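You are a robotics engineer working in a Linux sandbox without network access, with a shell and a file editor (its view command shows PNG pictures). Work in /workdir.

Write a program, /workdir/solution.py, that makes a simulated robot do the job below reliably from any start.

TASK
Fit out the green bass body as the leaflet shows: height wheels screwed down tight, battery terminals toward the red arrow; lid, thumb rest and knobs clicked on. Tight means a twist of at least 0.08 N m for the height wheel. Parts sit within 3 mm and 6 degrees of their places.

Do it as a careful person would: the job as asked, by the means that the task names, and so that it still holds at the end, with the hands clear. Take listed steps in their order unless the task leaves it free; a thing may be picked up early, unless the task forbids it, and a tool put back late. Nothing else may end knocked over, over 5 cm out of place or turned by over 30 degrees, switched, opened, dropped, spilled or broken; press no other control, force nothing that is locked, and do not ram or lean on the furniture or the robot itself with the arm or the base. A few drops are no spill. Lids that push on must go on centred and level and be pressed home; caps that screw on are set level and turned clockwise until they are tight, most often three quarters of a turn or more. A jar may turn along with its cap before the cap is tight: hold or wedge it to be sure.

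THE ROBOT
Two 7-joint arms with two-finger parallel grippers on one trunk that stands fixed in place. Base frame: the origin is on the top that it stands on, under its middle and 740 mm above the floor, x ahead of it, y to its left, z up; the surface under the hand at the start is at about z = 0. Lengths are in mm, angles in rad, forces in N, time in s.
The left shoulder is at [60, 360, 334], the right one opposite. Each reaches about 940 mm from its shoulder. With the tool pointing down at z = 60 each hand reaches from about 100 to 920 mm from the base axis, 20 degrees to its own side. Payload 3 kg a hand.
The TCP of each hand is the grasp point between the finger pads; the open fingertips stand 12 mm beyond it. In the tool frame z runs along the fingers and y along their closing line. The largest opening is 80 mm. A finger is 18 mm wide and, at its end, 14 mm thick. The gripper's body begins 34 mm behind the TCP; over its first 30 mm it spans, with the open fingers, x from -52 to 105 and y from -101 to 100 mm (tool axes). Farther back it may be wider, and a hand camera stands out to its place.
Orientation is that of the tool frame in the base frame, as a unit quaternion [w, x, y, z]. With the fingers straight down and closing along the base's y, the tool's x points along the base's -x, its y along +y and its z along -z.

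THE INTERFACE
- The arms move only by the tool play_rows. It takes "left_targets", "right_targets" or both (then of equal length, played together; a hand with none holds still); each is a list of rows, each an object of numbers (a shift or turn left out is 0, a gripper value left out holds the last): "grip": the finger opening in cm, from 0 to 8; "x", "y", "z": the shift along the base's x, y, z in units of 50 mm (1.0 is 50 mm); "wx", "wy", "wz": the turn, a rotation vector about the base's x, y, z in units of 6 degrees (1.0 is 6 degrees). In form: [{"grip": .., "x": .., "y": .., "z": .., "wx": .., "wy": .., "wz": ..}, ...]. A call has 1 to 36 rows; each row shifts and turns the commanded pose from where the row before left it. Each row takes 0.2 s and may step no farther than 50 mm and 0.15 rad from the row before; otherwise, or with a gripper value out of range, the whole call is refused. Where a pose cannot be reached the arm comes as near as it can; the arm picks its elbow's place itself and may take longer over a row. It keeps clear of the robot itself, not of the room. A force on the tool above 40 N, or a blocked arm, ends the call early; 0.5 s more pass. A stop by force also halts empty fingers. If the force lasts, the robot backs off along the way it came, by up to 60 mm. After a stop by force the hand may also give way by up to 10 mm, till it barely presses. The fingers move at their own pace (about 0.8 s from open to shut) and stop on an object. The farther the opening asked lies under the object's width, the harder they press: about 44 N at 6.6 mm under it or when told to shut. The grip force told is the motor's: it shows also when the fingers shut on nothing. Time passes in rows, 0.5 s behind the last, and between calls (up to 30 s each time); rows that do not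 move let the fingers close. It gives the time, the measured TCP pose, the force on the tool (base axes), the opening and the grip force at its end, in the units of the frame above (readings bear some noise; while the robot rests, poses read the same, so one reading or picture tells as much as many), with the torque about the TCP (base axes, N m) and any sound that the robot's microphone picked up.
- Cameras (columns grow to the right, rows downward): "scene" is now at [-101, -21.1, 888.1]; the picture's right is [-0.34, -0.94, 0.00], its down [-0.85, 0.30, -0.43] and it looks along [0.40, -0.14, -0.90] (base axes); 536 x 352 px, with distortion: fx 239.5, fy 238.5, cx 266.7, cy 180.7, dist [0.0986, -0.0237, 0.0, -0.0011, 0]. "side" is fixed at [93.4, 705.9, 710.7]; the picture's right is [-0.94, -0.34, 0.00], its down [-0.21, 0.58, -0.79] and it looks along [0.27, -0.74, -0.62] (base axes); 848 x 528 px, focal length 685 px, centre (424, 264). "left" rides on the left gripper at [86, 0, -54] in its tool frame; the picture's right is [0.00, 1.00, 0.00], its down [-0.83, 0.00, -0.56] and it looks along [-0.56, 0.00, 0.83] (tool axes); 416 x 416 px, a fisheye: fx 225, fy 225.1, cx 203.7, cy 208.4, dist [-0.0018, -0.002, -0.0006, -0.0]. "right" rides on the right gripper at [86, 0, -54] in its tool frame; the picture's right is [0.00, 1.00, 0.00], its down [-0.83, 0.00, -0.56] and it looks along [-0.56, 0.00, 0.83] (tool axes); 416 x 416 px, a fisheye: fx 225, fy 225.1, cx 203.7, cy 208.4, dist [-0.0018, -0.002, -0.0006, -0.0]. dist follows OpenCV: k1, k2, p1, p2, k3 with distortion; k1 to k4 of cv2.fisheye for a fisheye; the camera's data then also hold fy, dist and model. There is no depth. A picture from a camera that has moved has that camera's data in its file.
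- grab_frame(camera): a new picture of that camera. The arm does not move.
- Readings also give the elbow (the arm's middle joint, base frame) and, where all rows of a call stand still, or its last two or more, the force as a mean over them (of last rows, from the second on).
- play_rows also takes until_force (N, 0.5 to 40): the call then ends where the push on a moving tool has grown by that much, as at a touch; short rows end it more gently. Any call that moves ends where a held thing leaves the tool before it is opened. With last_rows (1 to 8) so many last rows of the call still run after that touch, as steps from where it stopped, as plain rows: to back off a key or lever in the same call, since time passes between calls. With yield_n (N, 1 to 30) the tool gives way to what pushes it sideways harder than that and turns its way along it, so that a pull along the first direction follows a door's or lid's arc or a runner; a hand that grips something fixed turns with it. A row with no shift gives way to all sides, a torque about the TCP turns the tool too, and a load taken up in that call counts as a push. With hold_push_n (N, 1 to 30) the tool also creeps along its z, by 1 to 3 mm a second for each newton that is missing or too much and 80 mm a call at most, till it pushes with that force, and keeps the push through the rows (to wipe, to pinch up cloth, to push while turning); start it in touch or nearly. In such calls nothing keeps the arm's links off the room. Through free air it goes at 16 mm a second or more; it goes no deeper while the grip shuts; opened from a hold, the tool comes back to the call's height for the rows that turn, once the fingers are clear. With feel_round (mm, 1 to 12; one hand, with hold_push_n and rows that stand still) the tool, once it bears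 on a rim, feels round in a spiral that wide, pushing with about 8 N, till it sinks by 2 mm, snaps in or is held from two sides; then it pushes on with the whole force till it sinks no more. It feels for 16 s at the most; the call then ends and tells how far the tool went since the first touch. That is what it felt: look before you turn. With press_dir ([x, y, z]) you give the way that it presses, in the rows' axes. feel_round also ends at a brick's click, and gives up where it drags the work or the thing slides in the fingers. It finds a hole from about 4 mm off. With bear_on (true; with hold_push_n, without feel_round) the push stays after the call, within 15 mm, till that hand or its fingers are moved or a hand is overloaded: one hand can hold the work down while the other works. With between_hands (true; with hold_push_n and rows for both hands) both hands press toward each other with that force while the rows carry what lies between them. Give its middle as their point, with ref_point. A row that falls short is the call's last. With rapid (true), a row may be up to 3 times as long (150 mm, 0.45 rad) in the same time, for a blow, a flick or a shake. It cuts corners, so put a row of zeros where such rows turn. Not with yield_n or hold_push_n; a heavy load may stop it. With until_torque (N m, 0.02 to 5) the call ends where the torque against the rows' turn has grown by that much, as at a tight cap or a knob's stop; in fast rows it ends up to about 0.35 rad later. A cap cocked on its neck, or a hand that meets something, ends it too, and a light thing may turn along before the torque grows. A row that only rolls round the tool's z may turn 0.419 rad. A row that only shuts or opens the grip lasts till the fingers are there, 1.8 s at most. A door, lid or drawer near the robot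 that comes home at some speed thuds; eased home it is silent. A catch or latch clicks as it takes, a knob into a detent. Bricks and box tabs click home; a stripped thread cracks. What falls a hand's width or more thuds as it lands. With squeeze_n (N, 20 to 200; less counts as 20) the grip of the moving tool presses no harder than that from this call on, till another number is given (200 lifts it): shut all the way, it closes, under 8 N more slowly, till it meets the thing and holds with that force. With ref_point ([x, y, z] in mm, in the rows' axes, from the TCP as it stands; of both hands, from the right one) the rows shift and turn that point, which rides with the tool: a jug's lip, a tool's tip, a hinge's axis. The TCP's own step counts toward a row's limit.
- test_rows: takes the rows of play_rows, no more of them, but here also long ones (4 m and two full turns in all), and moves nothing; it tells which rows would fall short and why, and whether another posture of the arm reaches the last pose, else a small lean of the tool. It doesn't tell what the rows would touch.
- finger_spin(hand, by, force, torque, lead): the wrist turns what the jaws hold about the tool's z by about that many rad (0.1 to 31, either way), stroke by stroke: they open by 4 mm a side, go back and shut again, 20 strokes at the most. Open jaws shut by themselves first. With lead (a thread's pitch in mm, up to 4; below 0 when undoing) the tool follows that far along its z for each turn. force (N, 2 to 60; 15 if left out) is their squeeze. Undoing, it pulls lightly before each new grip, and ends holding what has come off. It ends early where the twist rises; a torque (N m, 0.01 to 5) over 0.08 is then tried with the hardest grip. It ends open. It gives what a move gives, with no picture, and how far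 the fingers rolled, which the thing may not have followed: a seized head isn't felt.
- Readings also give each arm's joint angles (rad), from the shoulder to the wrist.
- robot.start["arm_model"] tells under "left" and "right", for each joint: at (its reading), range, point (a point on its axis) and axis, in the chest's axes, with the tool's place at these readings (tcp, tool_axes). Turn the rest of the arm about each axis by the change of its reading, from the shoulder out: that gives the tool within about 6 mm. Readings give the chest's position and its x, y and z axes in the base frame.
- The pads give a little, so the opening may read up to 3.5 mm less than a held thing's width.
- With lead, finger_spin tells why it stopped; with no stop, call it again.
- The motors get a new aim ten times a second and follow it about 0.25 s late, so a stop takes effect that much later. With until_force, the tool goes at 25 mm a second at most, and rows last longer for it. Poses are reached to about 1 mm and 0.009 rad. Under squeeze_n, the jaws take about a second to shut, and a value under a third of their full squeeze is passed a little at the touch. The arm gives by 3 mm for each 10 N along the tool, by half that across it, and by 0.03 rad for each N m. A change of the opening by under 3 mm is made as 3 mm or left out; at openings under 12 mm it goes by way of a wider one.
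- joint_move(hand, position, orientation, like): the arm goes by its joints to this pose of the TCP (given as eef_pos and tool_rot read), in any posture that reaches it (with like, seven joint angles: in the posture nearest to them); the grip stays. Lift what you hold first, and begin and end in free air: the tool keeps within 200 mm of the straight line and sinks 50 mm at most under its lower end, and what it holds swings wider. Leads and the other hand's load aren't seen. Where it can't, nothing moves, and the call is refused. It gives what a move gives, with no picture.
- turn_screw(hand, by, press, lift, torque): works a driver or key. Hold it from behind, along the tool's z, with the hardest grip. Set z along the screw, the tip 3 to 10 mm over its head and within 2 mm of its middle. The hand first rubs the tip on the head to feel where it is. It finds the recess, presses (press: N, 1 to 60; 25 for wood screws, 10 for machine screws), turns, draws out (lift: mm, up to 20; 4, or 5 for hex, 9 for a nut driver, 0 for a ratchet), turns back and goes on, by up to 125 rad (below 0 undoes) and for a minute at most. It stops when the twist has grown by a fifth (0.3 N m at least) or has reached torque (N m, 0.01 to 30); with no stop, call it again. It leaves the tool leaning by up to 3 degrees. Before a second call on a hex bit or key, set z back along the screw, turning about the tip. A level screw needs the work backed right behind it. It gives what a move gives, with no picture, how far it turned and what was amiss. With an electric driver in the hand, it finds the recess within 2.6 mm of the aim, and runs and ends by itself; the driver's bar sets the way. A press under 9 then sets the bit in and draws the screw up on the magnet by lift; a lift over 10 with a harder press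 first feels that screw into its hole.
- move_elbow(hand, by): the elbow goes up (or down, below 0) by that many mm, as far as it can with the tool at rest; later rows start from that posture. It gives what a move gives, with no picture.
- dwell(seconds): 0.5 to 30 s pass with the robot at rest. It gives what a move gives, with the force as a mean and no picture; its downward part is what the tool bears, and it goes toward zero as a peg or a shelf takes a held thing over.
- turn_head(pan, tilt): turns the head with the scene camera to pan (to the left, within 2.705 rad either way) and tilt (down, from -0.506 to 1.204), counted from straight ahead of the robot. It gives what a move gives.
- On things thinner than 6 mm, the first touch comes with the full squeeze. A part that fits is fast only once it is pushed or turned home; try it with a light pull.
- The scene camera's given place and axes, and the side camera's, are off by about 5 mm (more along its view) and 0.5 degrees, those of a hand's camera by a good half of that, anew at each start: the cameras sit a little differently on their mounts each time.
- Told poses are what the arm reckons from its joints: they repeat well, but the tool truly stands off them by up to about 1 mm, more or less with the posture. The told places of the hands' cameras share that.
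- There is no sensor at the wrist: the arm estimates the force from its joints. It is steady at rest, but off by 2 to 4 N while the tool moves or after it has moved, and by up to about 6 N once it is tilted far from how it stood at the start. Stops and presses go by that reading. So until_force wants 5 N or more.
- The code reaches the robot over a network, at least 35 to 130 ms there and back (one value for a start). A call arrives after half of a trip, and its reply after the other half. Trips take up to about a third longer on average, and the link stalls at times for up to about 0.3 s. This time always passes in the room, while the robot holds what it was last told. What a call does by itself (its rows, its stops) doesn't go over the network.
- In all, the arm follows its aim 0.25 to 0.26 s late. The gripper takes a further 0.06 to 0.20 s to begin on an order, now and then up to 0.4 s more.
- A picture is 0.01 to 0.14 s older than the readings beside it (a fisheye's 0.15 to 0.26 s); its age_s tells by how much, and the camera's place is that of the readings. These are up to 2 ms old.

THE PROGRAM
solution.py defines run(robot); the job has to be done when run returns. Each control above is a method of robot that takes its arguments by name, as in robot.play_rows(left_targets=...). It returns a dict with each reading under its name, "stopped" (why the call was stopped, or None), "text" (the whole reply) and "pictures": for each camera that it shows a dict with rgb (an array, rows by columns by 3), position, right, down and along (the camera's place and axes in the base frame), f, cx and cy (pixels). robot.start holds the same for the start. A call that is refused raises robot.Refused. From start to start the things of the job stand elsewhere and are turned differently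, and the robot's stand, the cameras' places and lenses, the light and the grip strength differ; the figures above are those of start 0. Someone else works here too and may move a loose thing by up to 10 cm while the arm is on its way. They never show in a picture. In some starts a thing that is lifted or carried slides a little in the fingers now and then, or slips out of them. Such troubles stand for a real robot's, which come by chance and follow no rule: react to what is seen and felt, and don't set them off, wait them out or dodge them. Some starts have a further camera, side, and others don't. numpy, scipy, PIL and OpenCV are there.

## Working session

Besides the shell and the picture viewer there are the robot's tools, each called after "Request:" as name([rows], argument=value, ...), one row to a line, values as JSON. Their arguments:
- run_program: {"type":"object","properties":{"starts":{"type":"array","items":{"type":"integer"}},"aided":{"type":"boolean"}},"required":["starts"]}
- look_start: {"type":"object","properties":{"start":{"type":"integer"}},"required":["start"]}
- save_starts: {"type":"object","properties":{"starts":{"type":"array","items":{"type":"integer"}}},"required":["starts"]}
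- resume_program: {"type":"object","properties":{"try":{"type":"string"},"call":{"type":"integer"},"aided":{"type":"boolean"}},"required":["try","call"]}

Start 0 reads:
time_s: 0.0
left_eef_pos: [498.3, 236.4, 282.4]
left_tool_rot: [-0.001, -0.001, 1.0, 0.0]
left_wrist_force: [0.0, 0.0, 0.0]
left_wrist_torque: [0.0, 0.0, 0.0]
left_gripper_width: 80.0
left_grasp_force: 0.1
left_joint angles: [0.141, -0.215, 0.131, 2.445, 0.035, 0.911, 0.248]
left_elbow: [71.0, 347.9, 660.1]
right_eef_pos: [471.3, -239.0, 298.9]
right_tool_rot: [-0.001, 0.001, 1.0, 0.0]
right_wrist_force: [0.0, 0.0, 0.0]
right_wrist_torque: [0.0, 0.0, 0.0]
right_gripper_width: 80.0
right_grasp_force: 0.0
right_joint angles: [0.03, -0.328, 0.248, 2.503, 0.098, 0.962, 0.211]
right_elbow: [33.2, -340.9, 659.2]
chest position: [0.0, -0.1, 334.0]
chest axes: [[1.0, 0.0004, 0.0], [-0.0004, 1.0, 0.0], [0.0, 0.0, 1.0]]
head pan, tilt: [-0.342, 1.127]
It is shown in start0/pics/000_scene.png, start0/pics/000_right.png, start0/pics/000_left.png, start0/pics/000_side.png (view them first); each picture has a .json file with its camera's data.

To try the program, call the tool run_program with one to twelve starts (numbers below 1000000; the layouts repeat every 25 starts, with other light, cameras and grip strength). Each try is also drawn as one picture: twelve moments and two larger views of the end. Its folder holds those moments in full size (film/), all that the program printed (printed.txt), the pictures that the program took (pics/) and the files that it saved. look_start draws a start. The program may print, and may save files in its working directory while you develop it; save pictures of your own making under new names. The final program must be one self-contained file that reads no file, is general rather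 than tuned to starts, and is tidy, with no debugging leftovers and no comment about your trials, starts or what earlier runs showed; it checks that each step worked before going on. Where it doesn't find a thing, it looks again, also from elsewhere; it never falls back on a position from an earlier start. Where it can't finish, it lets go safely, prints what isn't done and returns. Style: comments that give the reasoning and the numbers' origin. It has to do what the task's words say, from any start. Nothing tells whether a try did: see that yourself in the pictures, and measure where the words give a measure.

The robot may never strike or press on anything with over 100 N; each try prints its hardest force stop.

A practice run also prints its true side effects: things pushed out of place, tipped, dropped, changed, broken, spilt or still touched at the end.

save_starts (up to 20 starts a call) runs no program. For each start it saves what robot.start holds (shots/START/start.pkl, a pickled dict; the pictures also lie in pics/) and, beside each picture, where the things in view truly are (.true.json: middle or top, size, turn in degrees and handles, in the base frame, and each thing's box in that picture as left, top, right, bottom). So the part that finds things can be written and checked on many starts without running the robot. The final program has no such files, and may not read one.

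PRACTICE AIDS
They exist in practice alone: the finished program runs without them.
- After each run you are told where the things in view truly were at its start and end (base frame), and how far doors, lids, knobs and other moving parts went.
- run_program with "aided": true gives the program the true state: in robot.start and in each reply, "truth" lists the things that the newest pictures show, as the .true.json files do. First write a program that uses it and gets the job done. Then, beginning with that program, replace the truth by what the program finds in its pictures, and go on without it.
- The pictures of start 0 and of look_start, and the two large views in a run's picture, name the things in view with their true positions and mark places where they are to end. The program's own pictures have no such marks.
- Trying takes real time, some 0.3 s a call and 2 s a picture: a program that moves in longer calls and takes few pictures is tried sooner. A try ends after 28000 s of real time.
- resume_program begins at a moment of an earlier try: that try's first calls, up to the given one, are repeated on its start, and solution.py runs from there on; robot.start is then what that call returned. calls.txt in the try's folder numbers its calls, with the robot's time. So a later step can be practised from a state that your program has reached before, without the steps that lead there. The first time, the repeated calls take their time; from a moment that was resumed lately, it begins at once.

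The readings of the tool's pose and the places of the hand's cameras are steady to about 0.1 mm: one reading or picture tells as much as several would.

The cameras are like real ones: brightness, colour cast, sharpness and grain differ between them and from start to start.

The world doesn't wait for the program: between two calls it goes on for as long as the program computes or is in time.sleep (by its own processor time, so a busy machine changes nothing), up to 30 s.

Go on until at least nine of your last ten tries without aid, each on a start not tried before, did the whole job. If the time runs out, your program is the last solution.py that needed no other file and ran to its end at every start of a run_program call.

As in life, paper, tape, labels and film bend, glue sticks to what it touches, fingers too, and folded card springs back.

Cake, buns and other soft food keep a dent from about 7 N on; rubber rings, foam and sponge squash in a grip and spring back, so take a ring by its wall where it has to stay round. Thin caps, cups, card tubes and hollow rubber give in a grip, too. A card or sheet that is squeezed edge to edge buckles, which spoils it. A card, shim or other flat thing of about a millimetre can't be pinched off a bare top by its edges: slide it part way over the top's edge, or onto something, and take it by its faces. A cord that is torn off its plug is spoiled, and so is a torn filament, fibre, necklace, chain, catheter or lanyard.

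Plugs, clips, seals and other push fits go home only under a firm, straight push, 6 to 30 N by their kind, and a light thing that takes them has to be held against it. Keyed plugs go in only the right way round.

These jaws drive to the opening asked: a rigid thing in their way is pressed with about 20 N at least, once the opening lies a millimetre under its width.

```bash
cd /workdir; ls -laR . | head -60; cat start0/pics/*.json; nproc; free -g; python3 -c "import cv2, scipy, numpy; print(cv2.__version__, scipy.__version__, numpy.__version__)"; pip list 2>/dev/null
```

```text
.:
total 16
drwxr-xr-x  4 agent agent 4096 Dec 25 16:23 .
drwxr-xr-x 22 root  root  4096 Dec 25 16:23 ..
drwxr-xr-x  2 agent agent 4096 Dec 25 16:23 pics
drwxr-xr-x  3 agent agent 4096 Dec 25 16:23 start0

./pics:
total 8
drwxr-xr-x 2 agent agent 4096 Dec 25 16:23 .
drwxr-xr-x 4 agent agent 4096 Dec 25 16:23 ..

./start0:
total 12
drwxr-xr-x 3 agent agent 4096 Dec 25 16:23 .
drwxr-xr-x 4 agent agent 4096 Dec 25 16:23 ..
drwxr-xr-x 2 agent agent 4096 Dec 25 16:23 pics

./start0/pics:
total 1408
drwxr-xr-x 2 agent agent   4096 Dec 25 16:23 .
drwxr-xr-x 3 agent agent   4096 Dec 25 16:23 ..
-rw-r--r-- 1 agent agent    269 Jan  1  1970 000_left.json
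-rw-r--r-- 1 agent agent 210045 Jan  1  1970 000_left.png
-rw-r--r-- 1 agent agent    269 Jan  1  1970 000_right.json
-rw-r--r-- 1 agent agent 244965 Jan  1  1970 000_right.png
-rw-r--r-- 1 agent agent    272 Jan  1  1970 000_scene.json
-rw-r--r-- 1 agent agent 256444 Jan  1  1970 000_scene.png
-rw-r--r-- 1 agent agent    193 Jan  1  1970 000_side.json
-rw-r--r-- 1 agent agent 700199 Jan  1  1970 000_side.png
{"position": [412.2, 236.1, 337.3], "right": [-0.0017, 1.0, -0.0018], "down": [0.8266, 0.0024, 0.5627], "along": [0.5627, -0.0005, -0.8266], "f": 225.0, "cx": 203.7, "cy": 208.4, "fy": 225.1, "dist": [-0.0018, -0.002, -0.0006, -0.0], "model": "fisheye", "age_s": 0.229}{"position": [384.1, -239.1, 352.8], "right": [0.0005, 1.0, -0.0016], "down": [0.8274, 0.0005, 0.5615], "along": [0.5615, -0.0016, -0.8274], "f": 225.0, "cx": 203.7, "cy": 208.4, "fy": 225.1, "dist": [-0.0018, -0.002, -0.0006, -0.0], "model": "fisheye", "age_s": 0.208}{"position": [-101.0, -21.1, 888.1], "right": [-0.3357, -0.942, 0.0], "down": [-0.8511, 0.3033, -0.4286], "along": [0.4037, -0.1439, -0.9035], "f": 239.5, "cx": 266.7, "cy": 180.7, "fy": 238.5, "dist": [0.0986, -0.0237, 0.0, -0.0011, 0], "model": "radial", "age_s": 0.025}{"position": [93.4, 705.9, 710.7], "right": [-0.9393, -0.3431, 0.0], "down": [-0.211, 0.5777, -0.7885], "along": [0.2705, -0.7406, -0.6151], "f": 685.2, "cx": 424.0, "cy": 264.0, "age_s": 0.03}2
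               total        used        free      shared  buff/cache   available
Mem:               3           0           3           0           0           3
Swap:              0           0           0
4.12.0 1.16.1 2.3.5
```

View /workdir/start0/pics/000_scene.png

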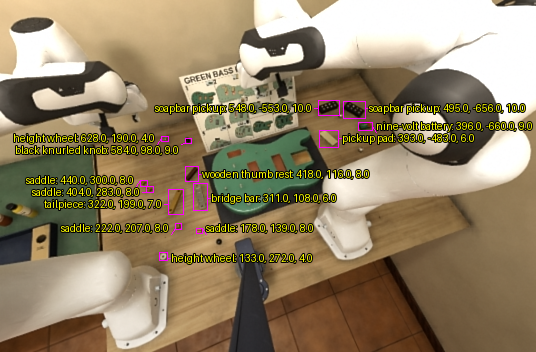

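View /workdir/start0/pics/000_right.png

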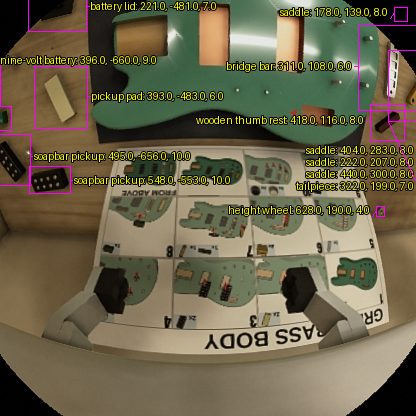

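View /workdir/start0/pics/000_left.png

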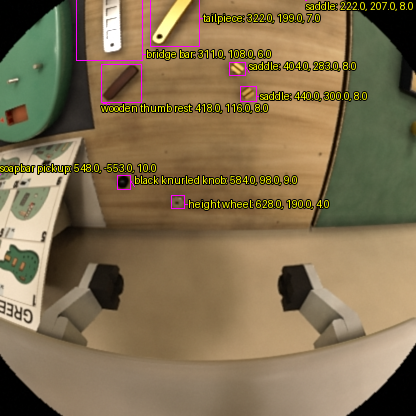

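View /workdir/start0/pics/000_side.png

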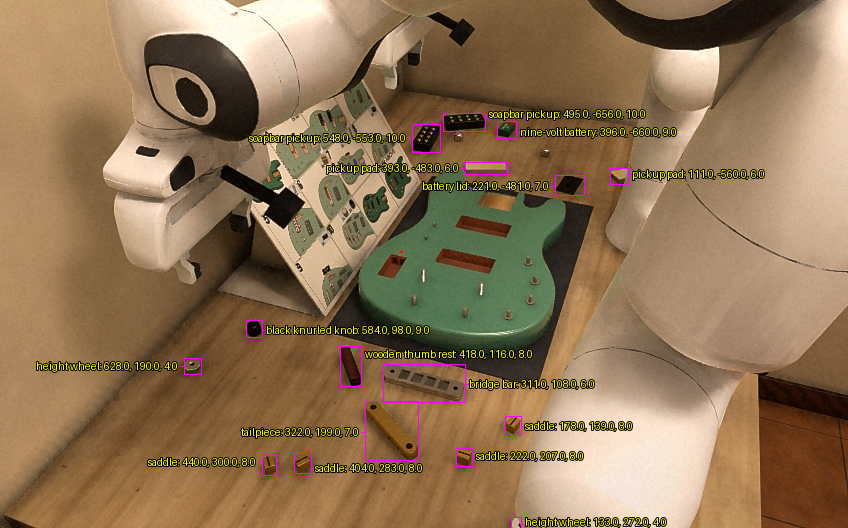

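Request:
save_starts(starts=[0,1,2,3,4,5,6,7,8,9,10,11])

```text
shots/0: start.pkl, pics/000_scene.true.json, pics/000_right.true.json, pics/000_left.true.json, pics/000_side.true.json
shots/1: start.pkl, pics/000_scene.true.json, pics/000_right.true.json, pics/000_left.true.json, pics/000_side.true.json
shots/2: start.pkl, pics/000_scene.true.json, pics/000_right.true.json, pics/000_left.true.json, pics/000_side.true.json
shots/3: start.pkl, pics/000_scene.true.json, pics/000_right.true.json, pics/000_left.true.json, pics/000_side.true.json
shots/4: start.pkl, pics/000_scene.true.json, pics/000_right.true.json, pics/000_left.true.json, pics/000_side.true.json
shots/5: start.pkl, pics/000_scene.true.json, pics/000_right.true.json, pics/000_left.true.json, pics/000_side.true.json
shots/6: start.pkl, pics/000_scene.true.json, pics/000_right.true.json, pics/000_left.true.json, pics/000_side.true.json
shots/7: start.pkl, pics/000_scene.true.json, pics/000_right.true.json, pics/000_left.true.json, pics/000_side.true.json
shots/8: start.pkl, pics/000_scene.true.json, pics/000_right.true.json, pics/000_left.true.json, pics/000_side.true.json
shots/9: start.pkl, pics/000_scene.true.json, pics/000_right.true.json, pics/000_left.true.json, pics/000_side.true.json
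shots/10: start.pkl, pics/000_scene.true.json, pics/000_right.true.json, pics/000_left.true.json, pics/000_side.true.json
shots/11: start.pkl, pics/000_scene.true.json, pics/000_right.true.json, pics/000_left.true.json, pics/000_side.true.json
```

Request:
look_start(start=1)

```text
time_s: 0.0
left_eef_pos: [588.2, 301.3, 336.6]
left_tool_rot: [0.0, 0.0, 1.0, 0.0]
left_wrist_force: [0.0, 0.0, 0.0]
left_wrist_torque: [0.0, 0.0, 0.0]
left_gripper_width: 80.0
left_grasp_force: 0.0
left_joint angles: [0.065, -0.051, 0.045, 2.117, 0.002, 1.075, 0.108]
left_elbow: [125.9, 352.1, 654.0]
right_eef_pos: [633.4, -126.4, 361.1]
right_tool_rot: [0.0, 0.0, 1.0, 0.0]
right_wrist_force: [0.0, 0.0, 0.0]
right_wrist_torque: [0.0, 0.0, 0.0]
right_gripper_width: 80.0
right_grasp_force: 0.1
right_joint angles: [0.3, 0.199, 0.094, 1.737, -0.019, 1.206, 0.4]
right_elbow: [194.0, -309.9, 628.2]
chest position: [0.0, -0.0, 333.9]
chest axes: [[1.0, 0.0, 0.0], [0.0, 1.0, 0.0], [0.0, 0.0, 1.0]]
head pan, tilt: [-0.166, 1.122]
pictures: runs/002_start1/pics/000_scene.png, runs/002_start1/pics/000_right.png, runs/002_start1/pics/000_left.png, runs/002_start1/pics/000_side.png
```

```bash
cd /workdir; ls -R shots/0 runs; for f in shots/0/pics/*true.json; do echo $f; cat $f; echo; done; python3 -c "
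import pickle
d=pickle.load(open('shots/0/start.pkl','rb'))
for k,v in d.items():
    if k!='pictures': print(k,':',v)
for k,v in d['pictures'].items():
    print(k,{a:(b if a!='rgb' else b.shape) for a,b in v.items()})
"
```

```text
runs:
002_start1

runs/002_start1:
pics

runs/002_start1/pics:
000_left.json
000_left.png
000_right.json
000_right.png
000_scene.json
000_scene.png
000_side.json
000_side.png

shots/0:
pics
start.pkl

shots/0/pics:
000_left.json
000_left.png
000_left.true.json
000_right.json
000_right.png
000_right.true.json
000_scene.json
000_scene.png
000_scene.true.json
000_side.json
000_side.png
000_side.true.json
shots/0/pics/000_left.true.json
{"time_s": 0.0, "things": [{"name": "pickup pad", "centre": [111.0, -560.0, 6.0], "size": [32.0, 82.0, 11.0], "yaw": -48.0, "tilt": 0, "foot_top_z": [0.0, 11.0]}, {"name": "soapbar pickup", "centre": [495.0, -656.0, 10.0], "size": [38.0, 89.0, 20.0], "yaw": 120.0, "tilt": 0, "foot_top_z": [0.0, 20.0]}, {"name": "pickup pad", "centre": [393.0, -483.0, 6.0], "size": [32.0, 82.0, 11.0], "yaw": -70.0, "tilt": 0, "foot_top_z": [0.0, 11.0]}, {"name": "soapbar pickup", "centre": [548.0, -553.0, 10.0], "size": [38.0, 89.0, 20.0], "yaw": -176.0, "tilt": 0, "foot_top_z": [0.0, 20.0], "box": [-49, 176, -46, 190]}, {"name": "bridge bar", "centre": [311.0, 108.0, 6.0], "size": [26.0, 112.0, 11.0], "yaw": -90.0, "tilt": 0, "foot_top_z": [0.0, 11.0], "box": [76, -21, 142, 60]}, {"name": "saddle", "centre": [404.0, 283.0, 8.0], "size": [16.0, 13.0, 15.0], "yaw": 54.0, "tilt": 0, "foot_top_z": [0.0, 15.0], "box": [229, 62, 245, 75]}, {"name": "saddle", "centre": [178.0, 139.0, 8.0], "size": [16.0, 13.0, 15.0], "yaw": -108.0, "tilt": 0, "foot_top_z": [0.0, 15.0]}, {"name": "saddle", "centre": [222.0, 207.0, 8.0], "size": [16.0, 13.0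, 15.0], "yaw": 177.0, "tilt": 0, "foot_top_z": [0.0, 15.0], "box": [174, -45, 187, -36]}, {"name": "saddle", "centre": [440.0, 300.0, 8.0], "size": [16.0, 13.0, 15.0], "yaw": -49.0, "tilt": 0, "foot_top_z": [0.0, 15.0], "box": [240, 86, 256, 101]}, {"name": "tailpiece", "centre": [322.0, 199.0, 7.0], "size": [19.0, 98.0, 14.0], "yaw": 58.0, "tilt": 0, "foot_top_z": [0.0, 14.0], "box": [150, -14, 199, 46]}, {"name": "nine-volt battery", "centre": [396.0, -660.0, 9.0], "size": [49.0, 26.0, 17.0], "yaw": -96.0, "tilt": 0, "foot_top_z": [0.0, 17.0]}, {"name": "height wheel", "centre": [133.0, 272.0, 4.0], "size": [22.0, 22.0, 8.0], "yaw": 54.0, "tilt": 0, "foot_top_z": [0.0, 8.0]}, {"name": "height wheel", "centre": [628.0, 190.0, 4.0], "size": [22.0, 22.0, 8.0], "yaw": -132.0, "tilt": 0, "foot_top_z": [0.0, 8.0], "box": [171, 195, 184, 208]}, {"name": "battery lid", "centre": [221.0, -481.0, 7.0], "size": [66.0, 38.0, 14.0], "yaw": -97.0, "tilt": 0, "foot_top_z": [0.0, 14.0]}, {"name": "wooden thumb rest", "centre": [418.0, 116.0, 8.0], "size": [64.0, 15.0, 15.0], "yaw": 130.0, "tilt": 0, "foot_top_z": [0.0, 15.0], "box": [101, 64, 141, 102]}, {"name": "black knurled knob", "centre": [584.0, 98.0, 9.0], "size": [21.0, 21.0, 18.0], "yaw": -138.0, "tilt": 0, "foot_top_z": [0.0, 18.0], "box": [117, 175, 130, 189]}]}
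shots/0/pics/000_right.true.json
{"time_s": 0.0, "things": [{"name": "pickup pad", "centre": [111.0, -560.0, 6.0], "size": [32.0, 82.0, 11.0], "yaw": -48.0, "tilt": 0, "foot_top_z": [0.0, 11.0]}, {"name": "soapbar pickup", "centre": [495.0, -656.0, 10.0], "size": [38.0, 89.0, 20.0], "yaw": 120.0, "tilt": 0, "foot_top_z": [0.0, 20.0], "box": [-9, 134, 30, 185]}, {"name": "pickup pad", "centre": [393.0, -483.0, 6.0], "size": [32.0, 82.0, 11.0], "yaw": -70.0, "tilt": 0, "foot_top_z": [0.0, 11.0], "box": [34, 66, 87, 128]}, {"name": "soapbar pickup", "centre": [548.0, -553.0, 10.0], "size": [38.0, 89.0, 20.0], "yaw": -176.0, "tilt": 0, "foot_top_z": [0.0, 20.0], "box": [29, 166, 70, 193]}, {"name": "bridge bar", "centre": [311.0, 108.0, 6.0], "size": [26.0, 112.0, 11.0], "yaw": -90.0, "tilt": 0, "foot_top_z": [0.0, 11.0], "box": [358, 25, 421, 110]}, {"name": "saddle", "centre": [404.0, 283.0, 8.0], "size": [16.0, 13.0, 15.0], "yaw": 54.0, "tilt": 0, "foot_top_z": [0.0, 15.0], "box": [426, 125, 436, 137]}, {"name": "saddle", "centre": [178.0, 139.0, 8.0], "size": [16.0, 13.0, 15.0], "yaw": -108.0, "tilt": 0, "foot_top_z": [0.0, 15.0], "box": [394, 7, 407, 21]}, {"name": "saddle", "centre": [222.0, 207.0, 8.0], "size": [16.0, 13.0, 15.0], "yaw": 177.0, "tilt": 0, "foot_top_z": [0.0, 15.0], "box": [418, 44, 422, 49]}, {"name": "saddle", "centre": [440.0, 300.0, 8.0], "size": [16.0, 13.0, 15.0], "yaw": -49.0, "tilt": 0, "foot_top_z": [0.0, 15.0], "box": [426, 140, 435, 152]}, {"name": "tailpiece", "centre": [322.0, 199.0, 7.0], "size": [19.0, 98.0, 14.0], "yaw": 58.0, "tilt": 0, "foot_top_z": [0.0, 14.0], "box": [388, 50, 443, 121]}, {"name": "nine-volt battery", "centre": [396.0, -660.0, 9.0], "size": [49.0, 26.0, 17.0], "yaw": -96.0, "tilt": 0, "foot_top_z": [0.0, 17.0], "box":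 [-14, 106, 11, 130]}, {"name": "height wheel", "centre": [133.0, 272.0, 4.0], "size": [22.0, 22.0, 8.0], "yaw": 54.0, "tilt": 0, "foot_top_z": [0.0, 8.0]}, {"name": "height wheel", "centre": [628.0, 190.0, 4.0], "size": [22.0, 22.0, 8.0], "yaw": -132.0, "tilt": 0, "foot_top_z": [0.0, 8.0], "box": [376, 206, 384, 216]}, {"name": "battery lid", "centre": [221.0, -481.0, 7.0], "size": [66.0, 38.0, 14.0], "yaw": -97.0, "tilt": 0, "foot_top_z": [0.0, 14.0], "box": [28, -14, 86, 31]}, {"name": "wooden thumb rest", "centre": [418.0, 116.0, 8.0], "size": [64.0, 15.0, 15.0], "yaw": 130.0, "tilt": 0, "foot_top_z": [0.0, 15.0], "box": [370, 104, 404, 140]}, {"name": "black knurled knob", "centre": [584.0, 98.0, 9.0], "size": [21.0, 21.0, 18.0], "yaw": -138.0, "tilt": 0, "foot_top_z": [0.0, 18.0]}]}
shots/0/pics/000_scene.true.json
{"time_s": 0.0, "things": [{"name": "pickup pad", "centre": [111.0, -560.0, 6.0], "size": [32.0, 82.0, 11.0], "yaw": -48.0, "tilt": 0, "foot_top_z": [0.0, 11.0]}, {"name": "soapbar pickup", "centre": [495.0, -656.0, 10.0], "size": [38.0, 89.0, 20.0], "yaw": 120.0, "tilt": 0, "foot_top_z": [0.0, 20.0], "box": [343, 101, 365, 118]}, {"name": "pickup pad", "centre": [393.0, -483.0, 6.0], "size": [32.0, 82.0, 11.0], "yaw": -70.0, "tilt": 0, "foot_top_z": [0.0, 11.0], "box": [319, 130, 338, 147]}, {"name": "soapbar pickup", "centre": [548.0, -553.0, 10.0], "size": [38.0, 89.0, 20.0], "yaw": -176.0, "tilt": 0, "foot_top_z": [0.0, 20.0], "box": [318, 100, 339, 115]}, {"name": "bridge bar", "centre": [311.0, 108.0, 6.0], "size": [26.0, 112.0, 11.0], "yaw": -90.0, "tilt": 0, "foot_top_z": [0.0, 11.0], "box": [193, 183, 207, 210]}, {"name": "saddle", "centre": [404.0, 283.0, 8.0], "size": [16.0, 13.0, 15.0], "yaw": 54.0, "tilt": 0, "foot_top_z": [0.0, 15.0], "box":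 [146, 186, 153, 192]}, {"name": "saddle", "centre": [178.0, 139.0, 8.0], "size": [16.0, 13.0, 15.0], "yaw": -108.0, "tilt": 0, "foot_top_z": [0.0, 15.0], "box": [196, 228, 202, 233]}, {"name": "saddle", "centre": [222.0, 207.0, 8.0], "size": [16.0, 13.0, 15.0], "yaw": 177.0, "tilt": 0, "foot_top_z": [0.0, 15.0], "box": [175, 223, 181, 229]}, {"name": "saddle", "centre": [440.0, 300.0, 8.0], "size": [16.0, 13.0, 15.0], "yaw": -49.0, "tilt": 0, "foot_top_z": [0.0, 15.0], "box": [140, 180, 147, 186]}, {"name": "tailpiece", "centre": [322.0, 199.0, 7.0], "size": [19.0, 98.0, 14.0], "yaw": 58.0, "tilt": 0, "foot_top_z": [0.0, 14.0], "box": [168, 189, 183, 214]}, {"name": "nine-volt battery", "centre": [396.0, -660.0, 9.0], "size": [49.0, 26.0, 17.0], "yaw": -96.0, "tilt": 0, "foot_top_z": [0.0, 17.0], "box": [358, 122, 372, 130]}, {"name": "height wheel", "centre": [133.0, 272.0, 4.0], "size": [22.0, 22.0, 8.0], "yaw": 54.0, "tilt": 0, "foot_top_z": [0.0, 8.0], "box": [159, 252, 167, 260]}, {"name": "height wheel", "centre": [628.0, 190.0, 4.0], "size": [22.0, 22.0, 8.0], "yaw": -132.0, "tilt": 0, "foot_top_z": [0.0, 8.0], "box": [161, 136, 168, 141]}, {"name": "battery lid", "centre": [221.0, -481.0, 7.0], "size": [66.0, 38.0, 14.0], "yaw": -97.0, "tilt": 0, "foot_top_z": [0.0, 14.0]}, {"name": "wooden thumb rest", "centre": [418.0, 116.0, 8.0], "size": [64.0, 15.0, 15.0], "yaw": 130.0, "tilt": 0, "foot_top_z": [0.0, 15.0], "box": [185, 166, 198, 181]}, {"name": "black knurled knob", "centre": [584.0, 98.0, 9.0], "size": [21.0, 21.0, 18.0], "yaw": -138.0, "tilt": 0, "foot_top_z": [0.0, 18.0], "box": [185, 138, 191, 143]}]}
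shots/0/pics/000_side.true.json
{"time_s": 0.0, "things": [{"name": "pickup pad", "centre": [111.0, -560.0, 6.0], "size": [32.0, 82.0, 11.0], "yaw": -48.0, "tilt": 0, "foot_top_z": [0.0, 11.0], "box": [610, 168, 628, 184]}, {"name": "soapbar pickup", "centre": [495.0, -656.0, 10.0], "size": [38.0, 89.0, 20.0], "yaw": 120.0, "tilt": 0, "foot_top_z": [0.0, 20.0], "box": [443, 113, 485, 131]}, {"name": "pickup pad", "centre": [393.0, -483.0, 6.0], "size": [32.0, 82.0, 11.0], "yaw": -70.0, "tilt": 0, "foot_top_z": [0.0, 11.0], "box": [465, 162, 507, 174]}, {"name": "soapbar pickup", "centre": [548.0, -553.0, 10.0], "size": [38.0, 89.0, 20.0], "yaw": -176.0, "tilt": 0, "foot_top_z": [0.0, 20.0], "box": [412, 124, 440, 152]}, {"name": "bridge bar", "centre": [311.0, 108.0, 6.0], "size": [26.0, 112.0, 11.0], "yaw": -90.0, "tilt": 0, "foot_top_z": [0.0, 11.0], "box": [383, 364, 465, 402]}, {"name": "saddle", "centre": [404.0, 283.0, 8.0], "size": [16.0, 13.0, 15.0], "yaw": 54.0, "tilt": 0, "foot_top_z": [0.0, 15.0], "box": [294, 453, 311, 473]}, {"name": "saddle", "centre": [178.0, 139.0, 8.0], "size": [16.0, 13.0, 15.0], "yaw": -108.0, "tilt": 0, "foot_top_z": [0.0, 15.0], "box": [505, 416, 521, 435]}, {"name": "saddle", "centre": [222.0, 207.0, 8.0], "size": [16.0, 13.0, 15.0], "yaw": 177.0, "tilt": 0, "foot_top_z": [0.0, 15.0], "box": [456, 448, 472, 466]}, {"name": "saddle", "centre": [440.0, 300.0, 8.0], "size": [16.0, 13.0, 15.0], "yaw": -49.0, "tilt": 0, "foot_top_z": [0.0, 15.0], "box": [262, 455, 276, 475]}, {"name": "tailpiece", "centre": [322.0, 199.0, 7.0], "size": [19.0, 98.0, 14.0], "yaw": 58.0, "tilt": 0, "foot_top_z": [0.0, 14.0], "box": [365, 401, 418, 460]}, {"name": "nine-volt battery", "centre": [396.0, -660.0, 9.0], "size": [49.0, 26.0, 17.0], "yaw": -96.0,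 "tilt": 0, "foot_top_z": [0.0, 17.0], "box": [497, 121, 516, 138]}, {"name": "height wheel", "centre": [133.0, 272.0, 4.0], "size": [22.0, 22.0, 8.0], "yaw": 54.0, "tilt": 0, "foot_top_z": [0.0, 8.0], "box": [511, 517, 521, 528]}, {"name": "height wheel", "centre": [628.0, 190.0, 4.0], "size": [22.0, 22.0, 8.0], "yaw": -132.0, "tilt": 0, "foot_top_z": [0.0, 8.0], "box": [184, 358, 201, 374]}, {"name": "battery lid", "centre": [221.0, -481.0, 7.0], "size": [66.0, 38.0, 14.0], "yaw": -97.0, "tilt": 0, "foot_top_z": [0.0, 14.0], "box": [555, 175, 584, 195]}, {"name": "wooden thumb rest", "centre": [418.0, 116.0, 8.0], "size": [64.0, 15.0, 15.0], "yaw": 130.0, "tilt": 0, "foot_top_z": [0.0, 15.0], "box": [340, 346, 361, 386]}, {"name": "black knurled knob", "centre": [584.0, 98.0, 9.0], "size": [21.0, 21.0, 18.0], "yaw": -138.0, "tilt": 0, "foot_top_z": [0.0, 18.0], "box": [246, 320, 262, 337]}]}
stopped : None
text : time_s: 0.0
left_eef_pos: [498.3, 236.4, 282.4]
left_tool_rot: [-0.001, -0.001, 1.0, 0.0]
left_wrist_force: [0.0, 0.0, 0.0]
left_wrist_torque: [0.0, 0.0, 0.0]
left_gripper_width: 80.0
left_grasp_force: 0.1
left_joint angles: [0.141, -0.215, 0.131, 2.445, 0.035, 0.911, 0.248]
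left_elbow: [71.0, 347.9, 660.1]
right_eef_pos: [471.3, -239.0, 298.9]
right_tool_rot: [-0.001, 0.001, 1.0, 0.0]
right_wrist_force: [0.0, 0.0, 0.0]
right_wrist_torque: [0.0, 0.0, 0.0]
right_gripper_width: 80.0
right_grasp_force: 0.0
right_joint angles: [0.03, -0.328, 0.248, 2.503, 0.098, 0.962, 0.211]
right_elbow: [33.2, -340.9, 659.2]
chest position: [0.0, -0.1, 334.0]
chest axes: [[1.0, 0.0004, 0.0], [-0.0004, 1.0, 0.0], [0.0, 0.0, 1.0]]
head pan, tilt: [-0.342, 1.127]
time_s : 0.0
left_eef_pos : [498.3, 236.4, 282.4]
left_tool_rot : [-0.001, -0.001, 1.0, 0.0]
left_wrist_force : [0.0, 0.0, 0.0]
left_wrist_torque : [0.0, 0.0, 0.0]
left_gripper_width : 80.0
left_grasp_force : 0.1
left_joint angles : [0.141, -0.215, 0.131, 2.445, 0.035, 0.911, 0.248]
left_elbow : [71.0, 347.9, 660.1]
right_eef_pos : [471.3, -239.0, 298.9]
right_tool_rot : [-0.001, 0.001, 1.0, 0.0]
right_wrist_force : [0.0, 0.0, 0.0]
right_wrist_torque : [0.0, 0.0, 0.0]
right_gripper_width : 80.0
right_grasp_force : 0.0
right_joint angles : [0.03, -0.328, 0.248, 2.503, 0.098, 0.962, 0.211]
right_elbow : [33.2, -340.9, 659.2]
chest position : [0.0, -0.1, 334.0]
chest axes : [[1.0, 0.0004, 0.0], [-0.0004, 1.0, 0.0], [0.0, 0.0, 1.0]]
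head pan, tilt : [-0.342, 1.127]
arm_model : {'left': {'at': [0.14137, -0.21415, 0.1309, 2.44451, 0.0356, 0.91054, 0.24836], 'range': [[-2.86234, 2.86234], [-1.72788, 1.72788], [-2.86234, 2.86234], [0.10472, 3.03687], [-2.86234, 2.86234], [-0.57596, 3.12414], [-3.64774, 2.07694]], 'point': [[60.0, 360.0, 0.0], [60.0, 360.0, 0.0], [-6.5, 369.5, 308.8], [71.1, 347.5, 326.2], [413.3, 257.9, 155.5], [413.3, 257.9, 155.5], [498.5, 236.4, 48.4]], 'axis': [[0.0, 0.0, -1.0], [0.141, 0.99, 0.0], [0.2104, -0.03, -0.9772], [0.2661, 0.9635, 0.0278], [-0.7652, 0.1936, 0.614], [0.2451, 0.9695, -0.0003], [0.0009, 0.0001, 1.0]], 'slides': [False, False, False, False, False, False, False], 'tcp': [498.5, 236.3, -51.6], 'tool_axes': [[-1.0, -0.0007, 0.0009], [-0.0007, 1.0, -0.0001], [-0.0009, -0.0001, -1.0]]}, 'right': {'at': [0.03019, -0.32812, 0.24749, 2.5021, 0.09721, 0.9622, 0.21031], 'range': [[-2.86234, 2.86234], [-1.72788, 1.72788], [-2.86234, 2.86234], [0.10472, 3.03687], [-2.86234, 2.86234], [-0.57596, 3.12414], [-3.64774, 2.07694]], 'point': [[60.0, -360.0, 0.0], [60.0, -360.0, 0.0], [-41.8, -363.1, 299.2], [33.3, -340.6, 325.0], [385.5, -257.6, 172.2], [385.5, -257.6, 172.2], [471.4, -239.3, 65.0]], 'axis': [[0.0, 0.0, 1.0], [-0.0302, 0.9995, 0.0], [-0.3221, -0.0097, 0.9467], [-0.2611, 0.9621, -0.0789], [0.8015, 0.1705, -0.5731], [-0.2076, 0.9782, 0.0006], [-0.0018, 0.0003, -1.0]], 'slides': [False, False, False, False, False, False, False], 'tcp': [471.2, -239.2, -35.0], 'tool_axes': [[-1.0, 0.0013, 0.0018], [0.0013, 1.0, 0.0003], [-0.0018, 0.0003, -1.0]]}}
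scene {'position': array([-101. ,  -21.1,  888.1]), 'right': array([-0.3357, -0.942 ,  0.    ]), 'down': array([-0.8511,  0.3033, -0.4286]), 'along': array([ 0.4037, -0.1439, -0.9035]), 'f': 239.5, 'cx': 266.7, 'cy': 180.7, 'fy': 238.5, 'dist': array([ 0.0986, -0.0237,  0.    , -0.0011,  0.    ]), 'model': 'radial', 'age_s': 0.025, 'rgb': (352, 536, 3)}
right {'position': array([ 384.1, -239.1,  352.8]), 'right': array([ 5.0e-04,  1.0e+00, -1.6e-03]), 'down': array([8.274e-01, 5.000e-04, 5.615e-01]), 'along': array([ 0.5615, -0.0016, -0.8274]), 'f': 225.0, 'cx': 203.7, 'cy': 208.4, 'fy': 225.1, 'dist': array([-0.0018, -0.002 , -0.0006, -0.    ]), 'model': 'fisheye', 'age_s': 0.208, 'rgb': (416, 416, 3)}
left {'position': array([412.2, 236.1, 337.3]), 'right': array([-0.0017,  1.    , -0.0018]), 'down': array([0.8266, 0.0024, 0.5627]), 'along': array([ 5.627e-01, -5.000e-04, -8.266e-01]), 'f': 225.0, 'cx': 203.7, 'cy': 208.4, 'fy': 225.1, 'dist': array([-0.0018, -0.002 , -0.0006, -0.    ]), 'model': 'fisheye', 'age_s': 0.229, 'rgb': (416, 416, 3)}
side {'position': array([ 93.4, 705.9, 710.7]), 'right': array([-0.9393, -0.3431,  0.    ]), 'down': array([-0.211 ,  0.5777, -0.7885]), 'along': array([ 0.2705, -0.7406, -0.6151]), 'f': 685.2, 'cx': 424.0, 'cy': 264.0, 'age_s': 0.03, 'rgb': (528, 848, 3)}
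```

View /workdir/runs/002_start1/pics/000_side.png

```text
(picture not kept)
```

View /workdir/runs/002_start1/pics/000_scene.png

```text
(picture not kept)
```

```bash
cd /workdir; cat > /tmp/m.py <<'E'
import pickle,cv2,numpy as np,json
ims=[];sd=[]
for s in range(12):
    d=pickle.load(open(f'shots/{s}/start.pkl','rb'))
    ims.append(d['pictures']['scene']['rgb'])
    print(s,{k:v['rgb'].shape for k,v in d['pictures'].items()},d['head pan, tilt'],d['pictures']['scene']['position'],d['pictures']['scene']['f'],d['pictures']['left']['f'],d['pictures']['right']['f'], d['left_eef_pos'],d['right_eef_pos'])
    t=json.load(open(f'shots/{s}/pics/000_scene.true.json'))
    print('   ',[(x['name'][:12],int(x['centre'][0]),int(x['centre'][1])) for x in t['things']])
g=np.vstack([np.hstack(ims[i*3:i*3+3]) for i in range(4)])
cv2.imwrite('/tmp/g.png',g[...,::-1])
E
python3 /tmp/m.py
```

```text
0 {'scene': (352, 536, 3), 'right': (416, 416, 3), 'left': (416, 416, 3), 'side': (528, 848, 3)} [-0.342, 1.127] [-101.   -21.1  888.1] 239.5 225.0 225.0 [498.3, 236.4, 282.4] [471.3, -239.0, 298.9]
    [('pickup pad', 111, -560), ('soapbar pick', 495, -656), ('pickup pad', 393, -483), ('soapbar pick', 548, -553), ('bridge bar', 311, 108), ('saddle', 404, 283), ('saddle', 178, 139), ('saddle', 222, 207), ('saddle', 440, 300), ('tailpiece', 322, 199), ('nine-volt ba', 396, -660), ('height wheel', 133, 272), ('height wheel', 628, 190), ('battery lid', 221, -481), ('wooden thumb', 418, 116), ('black knurle', 584, 98)]
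1 {'scene': (352, 536, 3), 'right': (416, 416, 3), 'left': (416, 416, 3), 'side': (528, 848, 3)} [-0.166, 1.122] [-97.8 -10.5 888.6] 277.7 225.0 225.0 [588.2, 301.3, 336.6] [633.4, -126.4, 361.1]
    [('pickup pad', 239, -439), ('soapbar pick', 598, -404), ('pickup pad', 434, -517), ('soapbar pick', 557, -544), ('bridge bar', 441, 179), ('saddle', 644, 250), ('saddle', 544, 142), ('saddle', 113, 83), ('saddle', 369, 303), ('tailpiece', 226, 195), ('nine-volt ba', 143, -466), ('height wheel', 63, -55), ('height wheel', 317, 180), ('battery lid', 386, -410), ('wooden thumb', 455, 289), ('black knurle', 560, 315)]
2 {'scene': (352, 536, 3), 'right': (416, 416, 3), 'left': (416, 416, 3), 'side': (528, 848, 3)} [0.155, 1.091] [-95.4  10.2 890.5] 200.2 225.0 225.0 [424.5, 520.9, 336.5] [527.9, 61.5, 325.8]
    [('pickup pad', 510, -354), ('soapbar pick', 240, -315), ('pickup pad', 264, -218), ('soapbar pick', 671, -286), ('bridge bar', 346, 437), ('saddle', 449, 531), ('saddle', 471, 428), ('saddle', 507, 500), ('saddle', 341, 551), ('tailpiece', 119, 195), ('nine-volt ba', 466, -231), ('height wheel', 640, 370), ('height wheel', 588, 386), ('battery lid', 123, -186), ('wooden thumb', 691, 384), ('black knurle', 414, 620)]
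3 {'scene': (352, 536, 3), 'right': (416, 416, 3), 'left': (416, 416, 3), 'side': (528, 848, 3)} [-0.323, 1.07] [-96.5 -21.1 892. ] 268.9 225.0 225.0 [587.5, 266.4, 308.3] [564.6, -274.8, 301.3]
    [('pickup pad', 608, -469), ('soapbar pick', 457, -649), ('pickup pad', 310, -517), ('soapbar pick', 84, -484), ('bridge bar', 337, 137), ('saddle', 526, 328), ('saddle', 321, 317), ('saddle', 479, 136), ('saddle', 211, 194), ('tailpiece', 598, 119), ('nine-volt ba', 410, -480), ('height wheel', 535, 146), ('height wheel', 544, 240), ('battery lid', 324, -604), ('wooden thumb', 421, 196), ('black knurle', 372, 232)]
4 {'scene': (352, 536, 3), 'right': (416, 416, 3), 'left': (416, 416, 3), 'side': (528, 848, 3)} [-0.314, 1.152] [-102.1  -18.8  886.7] 213.6 225.0 225.0 [526.0, 282.4, 289.0] [553.4, -82.2, 326.3]
    [('pickup pad', 408, -430), ('soapbar pick', 407, -524), ('pickup pad', 305, -467), ('soapbar pick', 128, -509), ('bridge bar', 399, 158), ('saddle', 283, 315), ('saddle', 64, 117), ('saddle', 246, 164), ('saddle', 320, 357), ('tailpiece', 541, 182), ('nine-volt ba', 186, -618), ('height wheel', 229, 217), ('height wheel', 231, 280), ('battery lid', 317, -563), ('wooden thumb', 421, 258), ('black knurle', 295, 212)]
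5 {'scene': (352, 536, 3), 'right': (416, 416, 3), 'left': (416, 416, 3), 'side': (528, 848, 3)} [0.152, 1.098] [-95.9   9.8 890.1] 244.2 225.0 225.0 [354.8, 494.5, 344.1] [528.4, 34.9, 260.2]
    [('pickup pad', 146, -248), ('soapbar pick', 650, -377), ('pickup pad', 346, -261), ('soapbar pick', 434, -401), ('bridge bar', 347, 512), ('saddle', 496, 500), ('saddle', 197, 492), ('saddle', 230, 513), ('saddle', 540, 531), ('tailpiece', 506, 392), ('nine-volt ba', 564, -213), ('height wheel', 544, 483), ('height wheel', 293, 399), ('battery lid', 317, -418), ('wooden thumb', 686, 432), ('black knurle', 617, 378)]
6 {'scene': (352, 536, 3), 'right': (416, 416, 3), 'left': (416, 416, 3), 'side': (528, 848, 3)} [0.124, 1.087] [-94.8   8.1 890.9] 212.2 225.0 225.0 [359.4, 485.6, 265.6] [561.3, 56.4, 298.5]
    [('pickup pad', 194, -225), ('soapbar pick', 514, -236), ('pickup pad', 346, -226), ('soapbar pick', 604, -377), ('bridge bar', 431, 349), ('saddle', 290, 366), ('saddle', 287, 400), ('saddle', 214, 471), ('saddle', 524, 458), ('tailpiece', 654, 487), ('nine-volt ba', 278, -319), ('height wheel', 316, 327), ('height wheel', 425, 500), ('battery lid', 367, -368), ('wooden thumb', 435, 419), ('black knurle', 446, 594)]
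7 {'scene': (352, 536, 3), 'right': (416, 416, 3), 'left': (416, 416, 3), 'side': (528, 848, 3)} [-0.393, 1.089] [-99.5 -25.  890.6] 208.9 225.0 225.0 [625.6, 174.4, 329.6] [491.4, -230.4, 305.3]
    [('pickup pad', 304, -591), ('soapbar pick', 98, -501), ('pickup pad', 270, -525), ('soapbar pick', 466, -565), ('bridge bar', 401, 116), ('saddle', 269, 293), ('saddle', 439, 268), ('saddle', 603, 90), ('saddle', 558, 120), ('tailpiece', 551, 239), ('nine-volt ba', 125, -654), ('height wheel', 102, -16), ('height wheel', 181, 174), ('battery lid', 604, -513), ('wooden thumb', 241, 131), ('black knurle', 300, 125)]
8 {'scene': (352, 536, 3), 'right': (416, 416, 3), 'left': (416, 416, 3), 'side': (528, 848, 3)} [-0.304, 1.019] [-92.9 -21.1 895.4] 232.9 225.0 225.0 [475.1, 352.9, 322.1] [535.7, -166.1, 326.8]
    [('pickup pad', 379, -417), ('soapbar pick', 647, -577), ('pickup pad', 254, -501), ('soapbar pick', 534, -573), ('bridge bar', 373, 172), ('saddle', 283, 264), ('saddle', 325, 247), ('saddle', 267, 187), ('saddle', 522, 308), ('tailpiece', 525, 238), ('nine-volt ba', 164, -444), ('height wheel', 557, 160), ('height wheel', 478, 127), ('battery lid', 399, -599), ('wooden thumb', 475, 193), ('black knurle', 473, 369)]
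9 {'scene': (352, 536, 3), 'right': (416, 416, 3), 'left': (416, 416, 3), 'side': (528, 848, 3)} [0.272, 1.089] [-96.8  17.6 890.7] 227.4 225.0 225.0 [374.2, 568.1, 296.2] [606.6, 4.5, 312.5]
    [('pickup pad', 242, -304), ('soapbar pick', 529, -219), ('pickup pad', 397, -320), ('soapbar pick', 654, -238), ('bridge bar', 482, 524), ('saddle', 204, 374), ('saddle', 364, 480), ('saddle', 574, 316), ('saddle', 570, 371), ('tailpiece', 650, 428), ('nine-volt ba', 101, -11), ('height wheel', 246, 499), ('height wheel', 432, 352), ('battery lid', 146, -102), ('wooden thumb', 487, 366), ('black knurle', 361, 365)]
10 {'scene': (352, 536, 3), 'right': (416, 416, 3), 'left': (416, 416, 3), 'side': (528, 848, 3)} [-0.291, 1.131] [-100.2  -17.9  888. ] 241.7 225.0 225.0 [572.4, 205.7, 265.4] [593.4, -289.1, 314.0]
    [('pickup pad', 141, -568), ('soapbar pick', 335, -616), ('pickup pad', 375, -535), ('soapbar pick', 221, -458), ('bridge bar', 632, 257), ('saddle', 175, 280), ('saddle', 555, 205), ('saddle', 183, 235), ('saddle', 596, 88), ('tailpiece', 376, 302), ('nine-volt ba', 49, -216), ('height wheel', 221, 166), ('height wheel', 439, 110), ('battery lid', 235, -585), ('wooden thumb', 136, 143), ('black knurle', 457, 170)]
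11 {'scene': (352, 536, 3), 'right': (416, 416, 3), 'left': (416, 416, 3), 'side': (528, 848, 3)} [-0.182, 1.094] [-96.  -11.7 890.4] 237.4 225.0 225.0 [566.5, 264.5, 342.2] [558.4, -168.6, 296.6]
    [('pickup pad', 437, -494), ('soapbar pick', 401, -411), ('pickup pad', 196, -437), ('soapbar pick', 558, -551), ('bridge bar', 403, 241), ('saddle', 465, 114), ('saddle', 267, 309), ('saddle', 560, 116), ('saddle', 613, 150), ('tailpiece', 352, 365), ('nine-volt ba', 344, -580), ('height wheel', 243, 201), ('height wheel', 307, 235), ('battery lid', 422, -575), ('wooden thumb', 189, 238), ('black knurle', 469, 217)]
```

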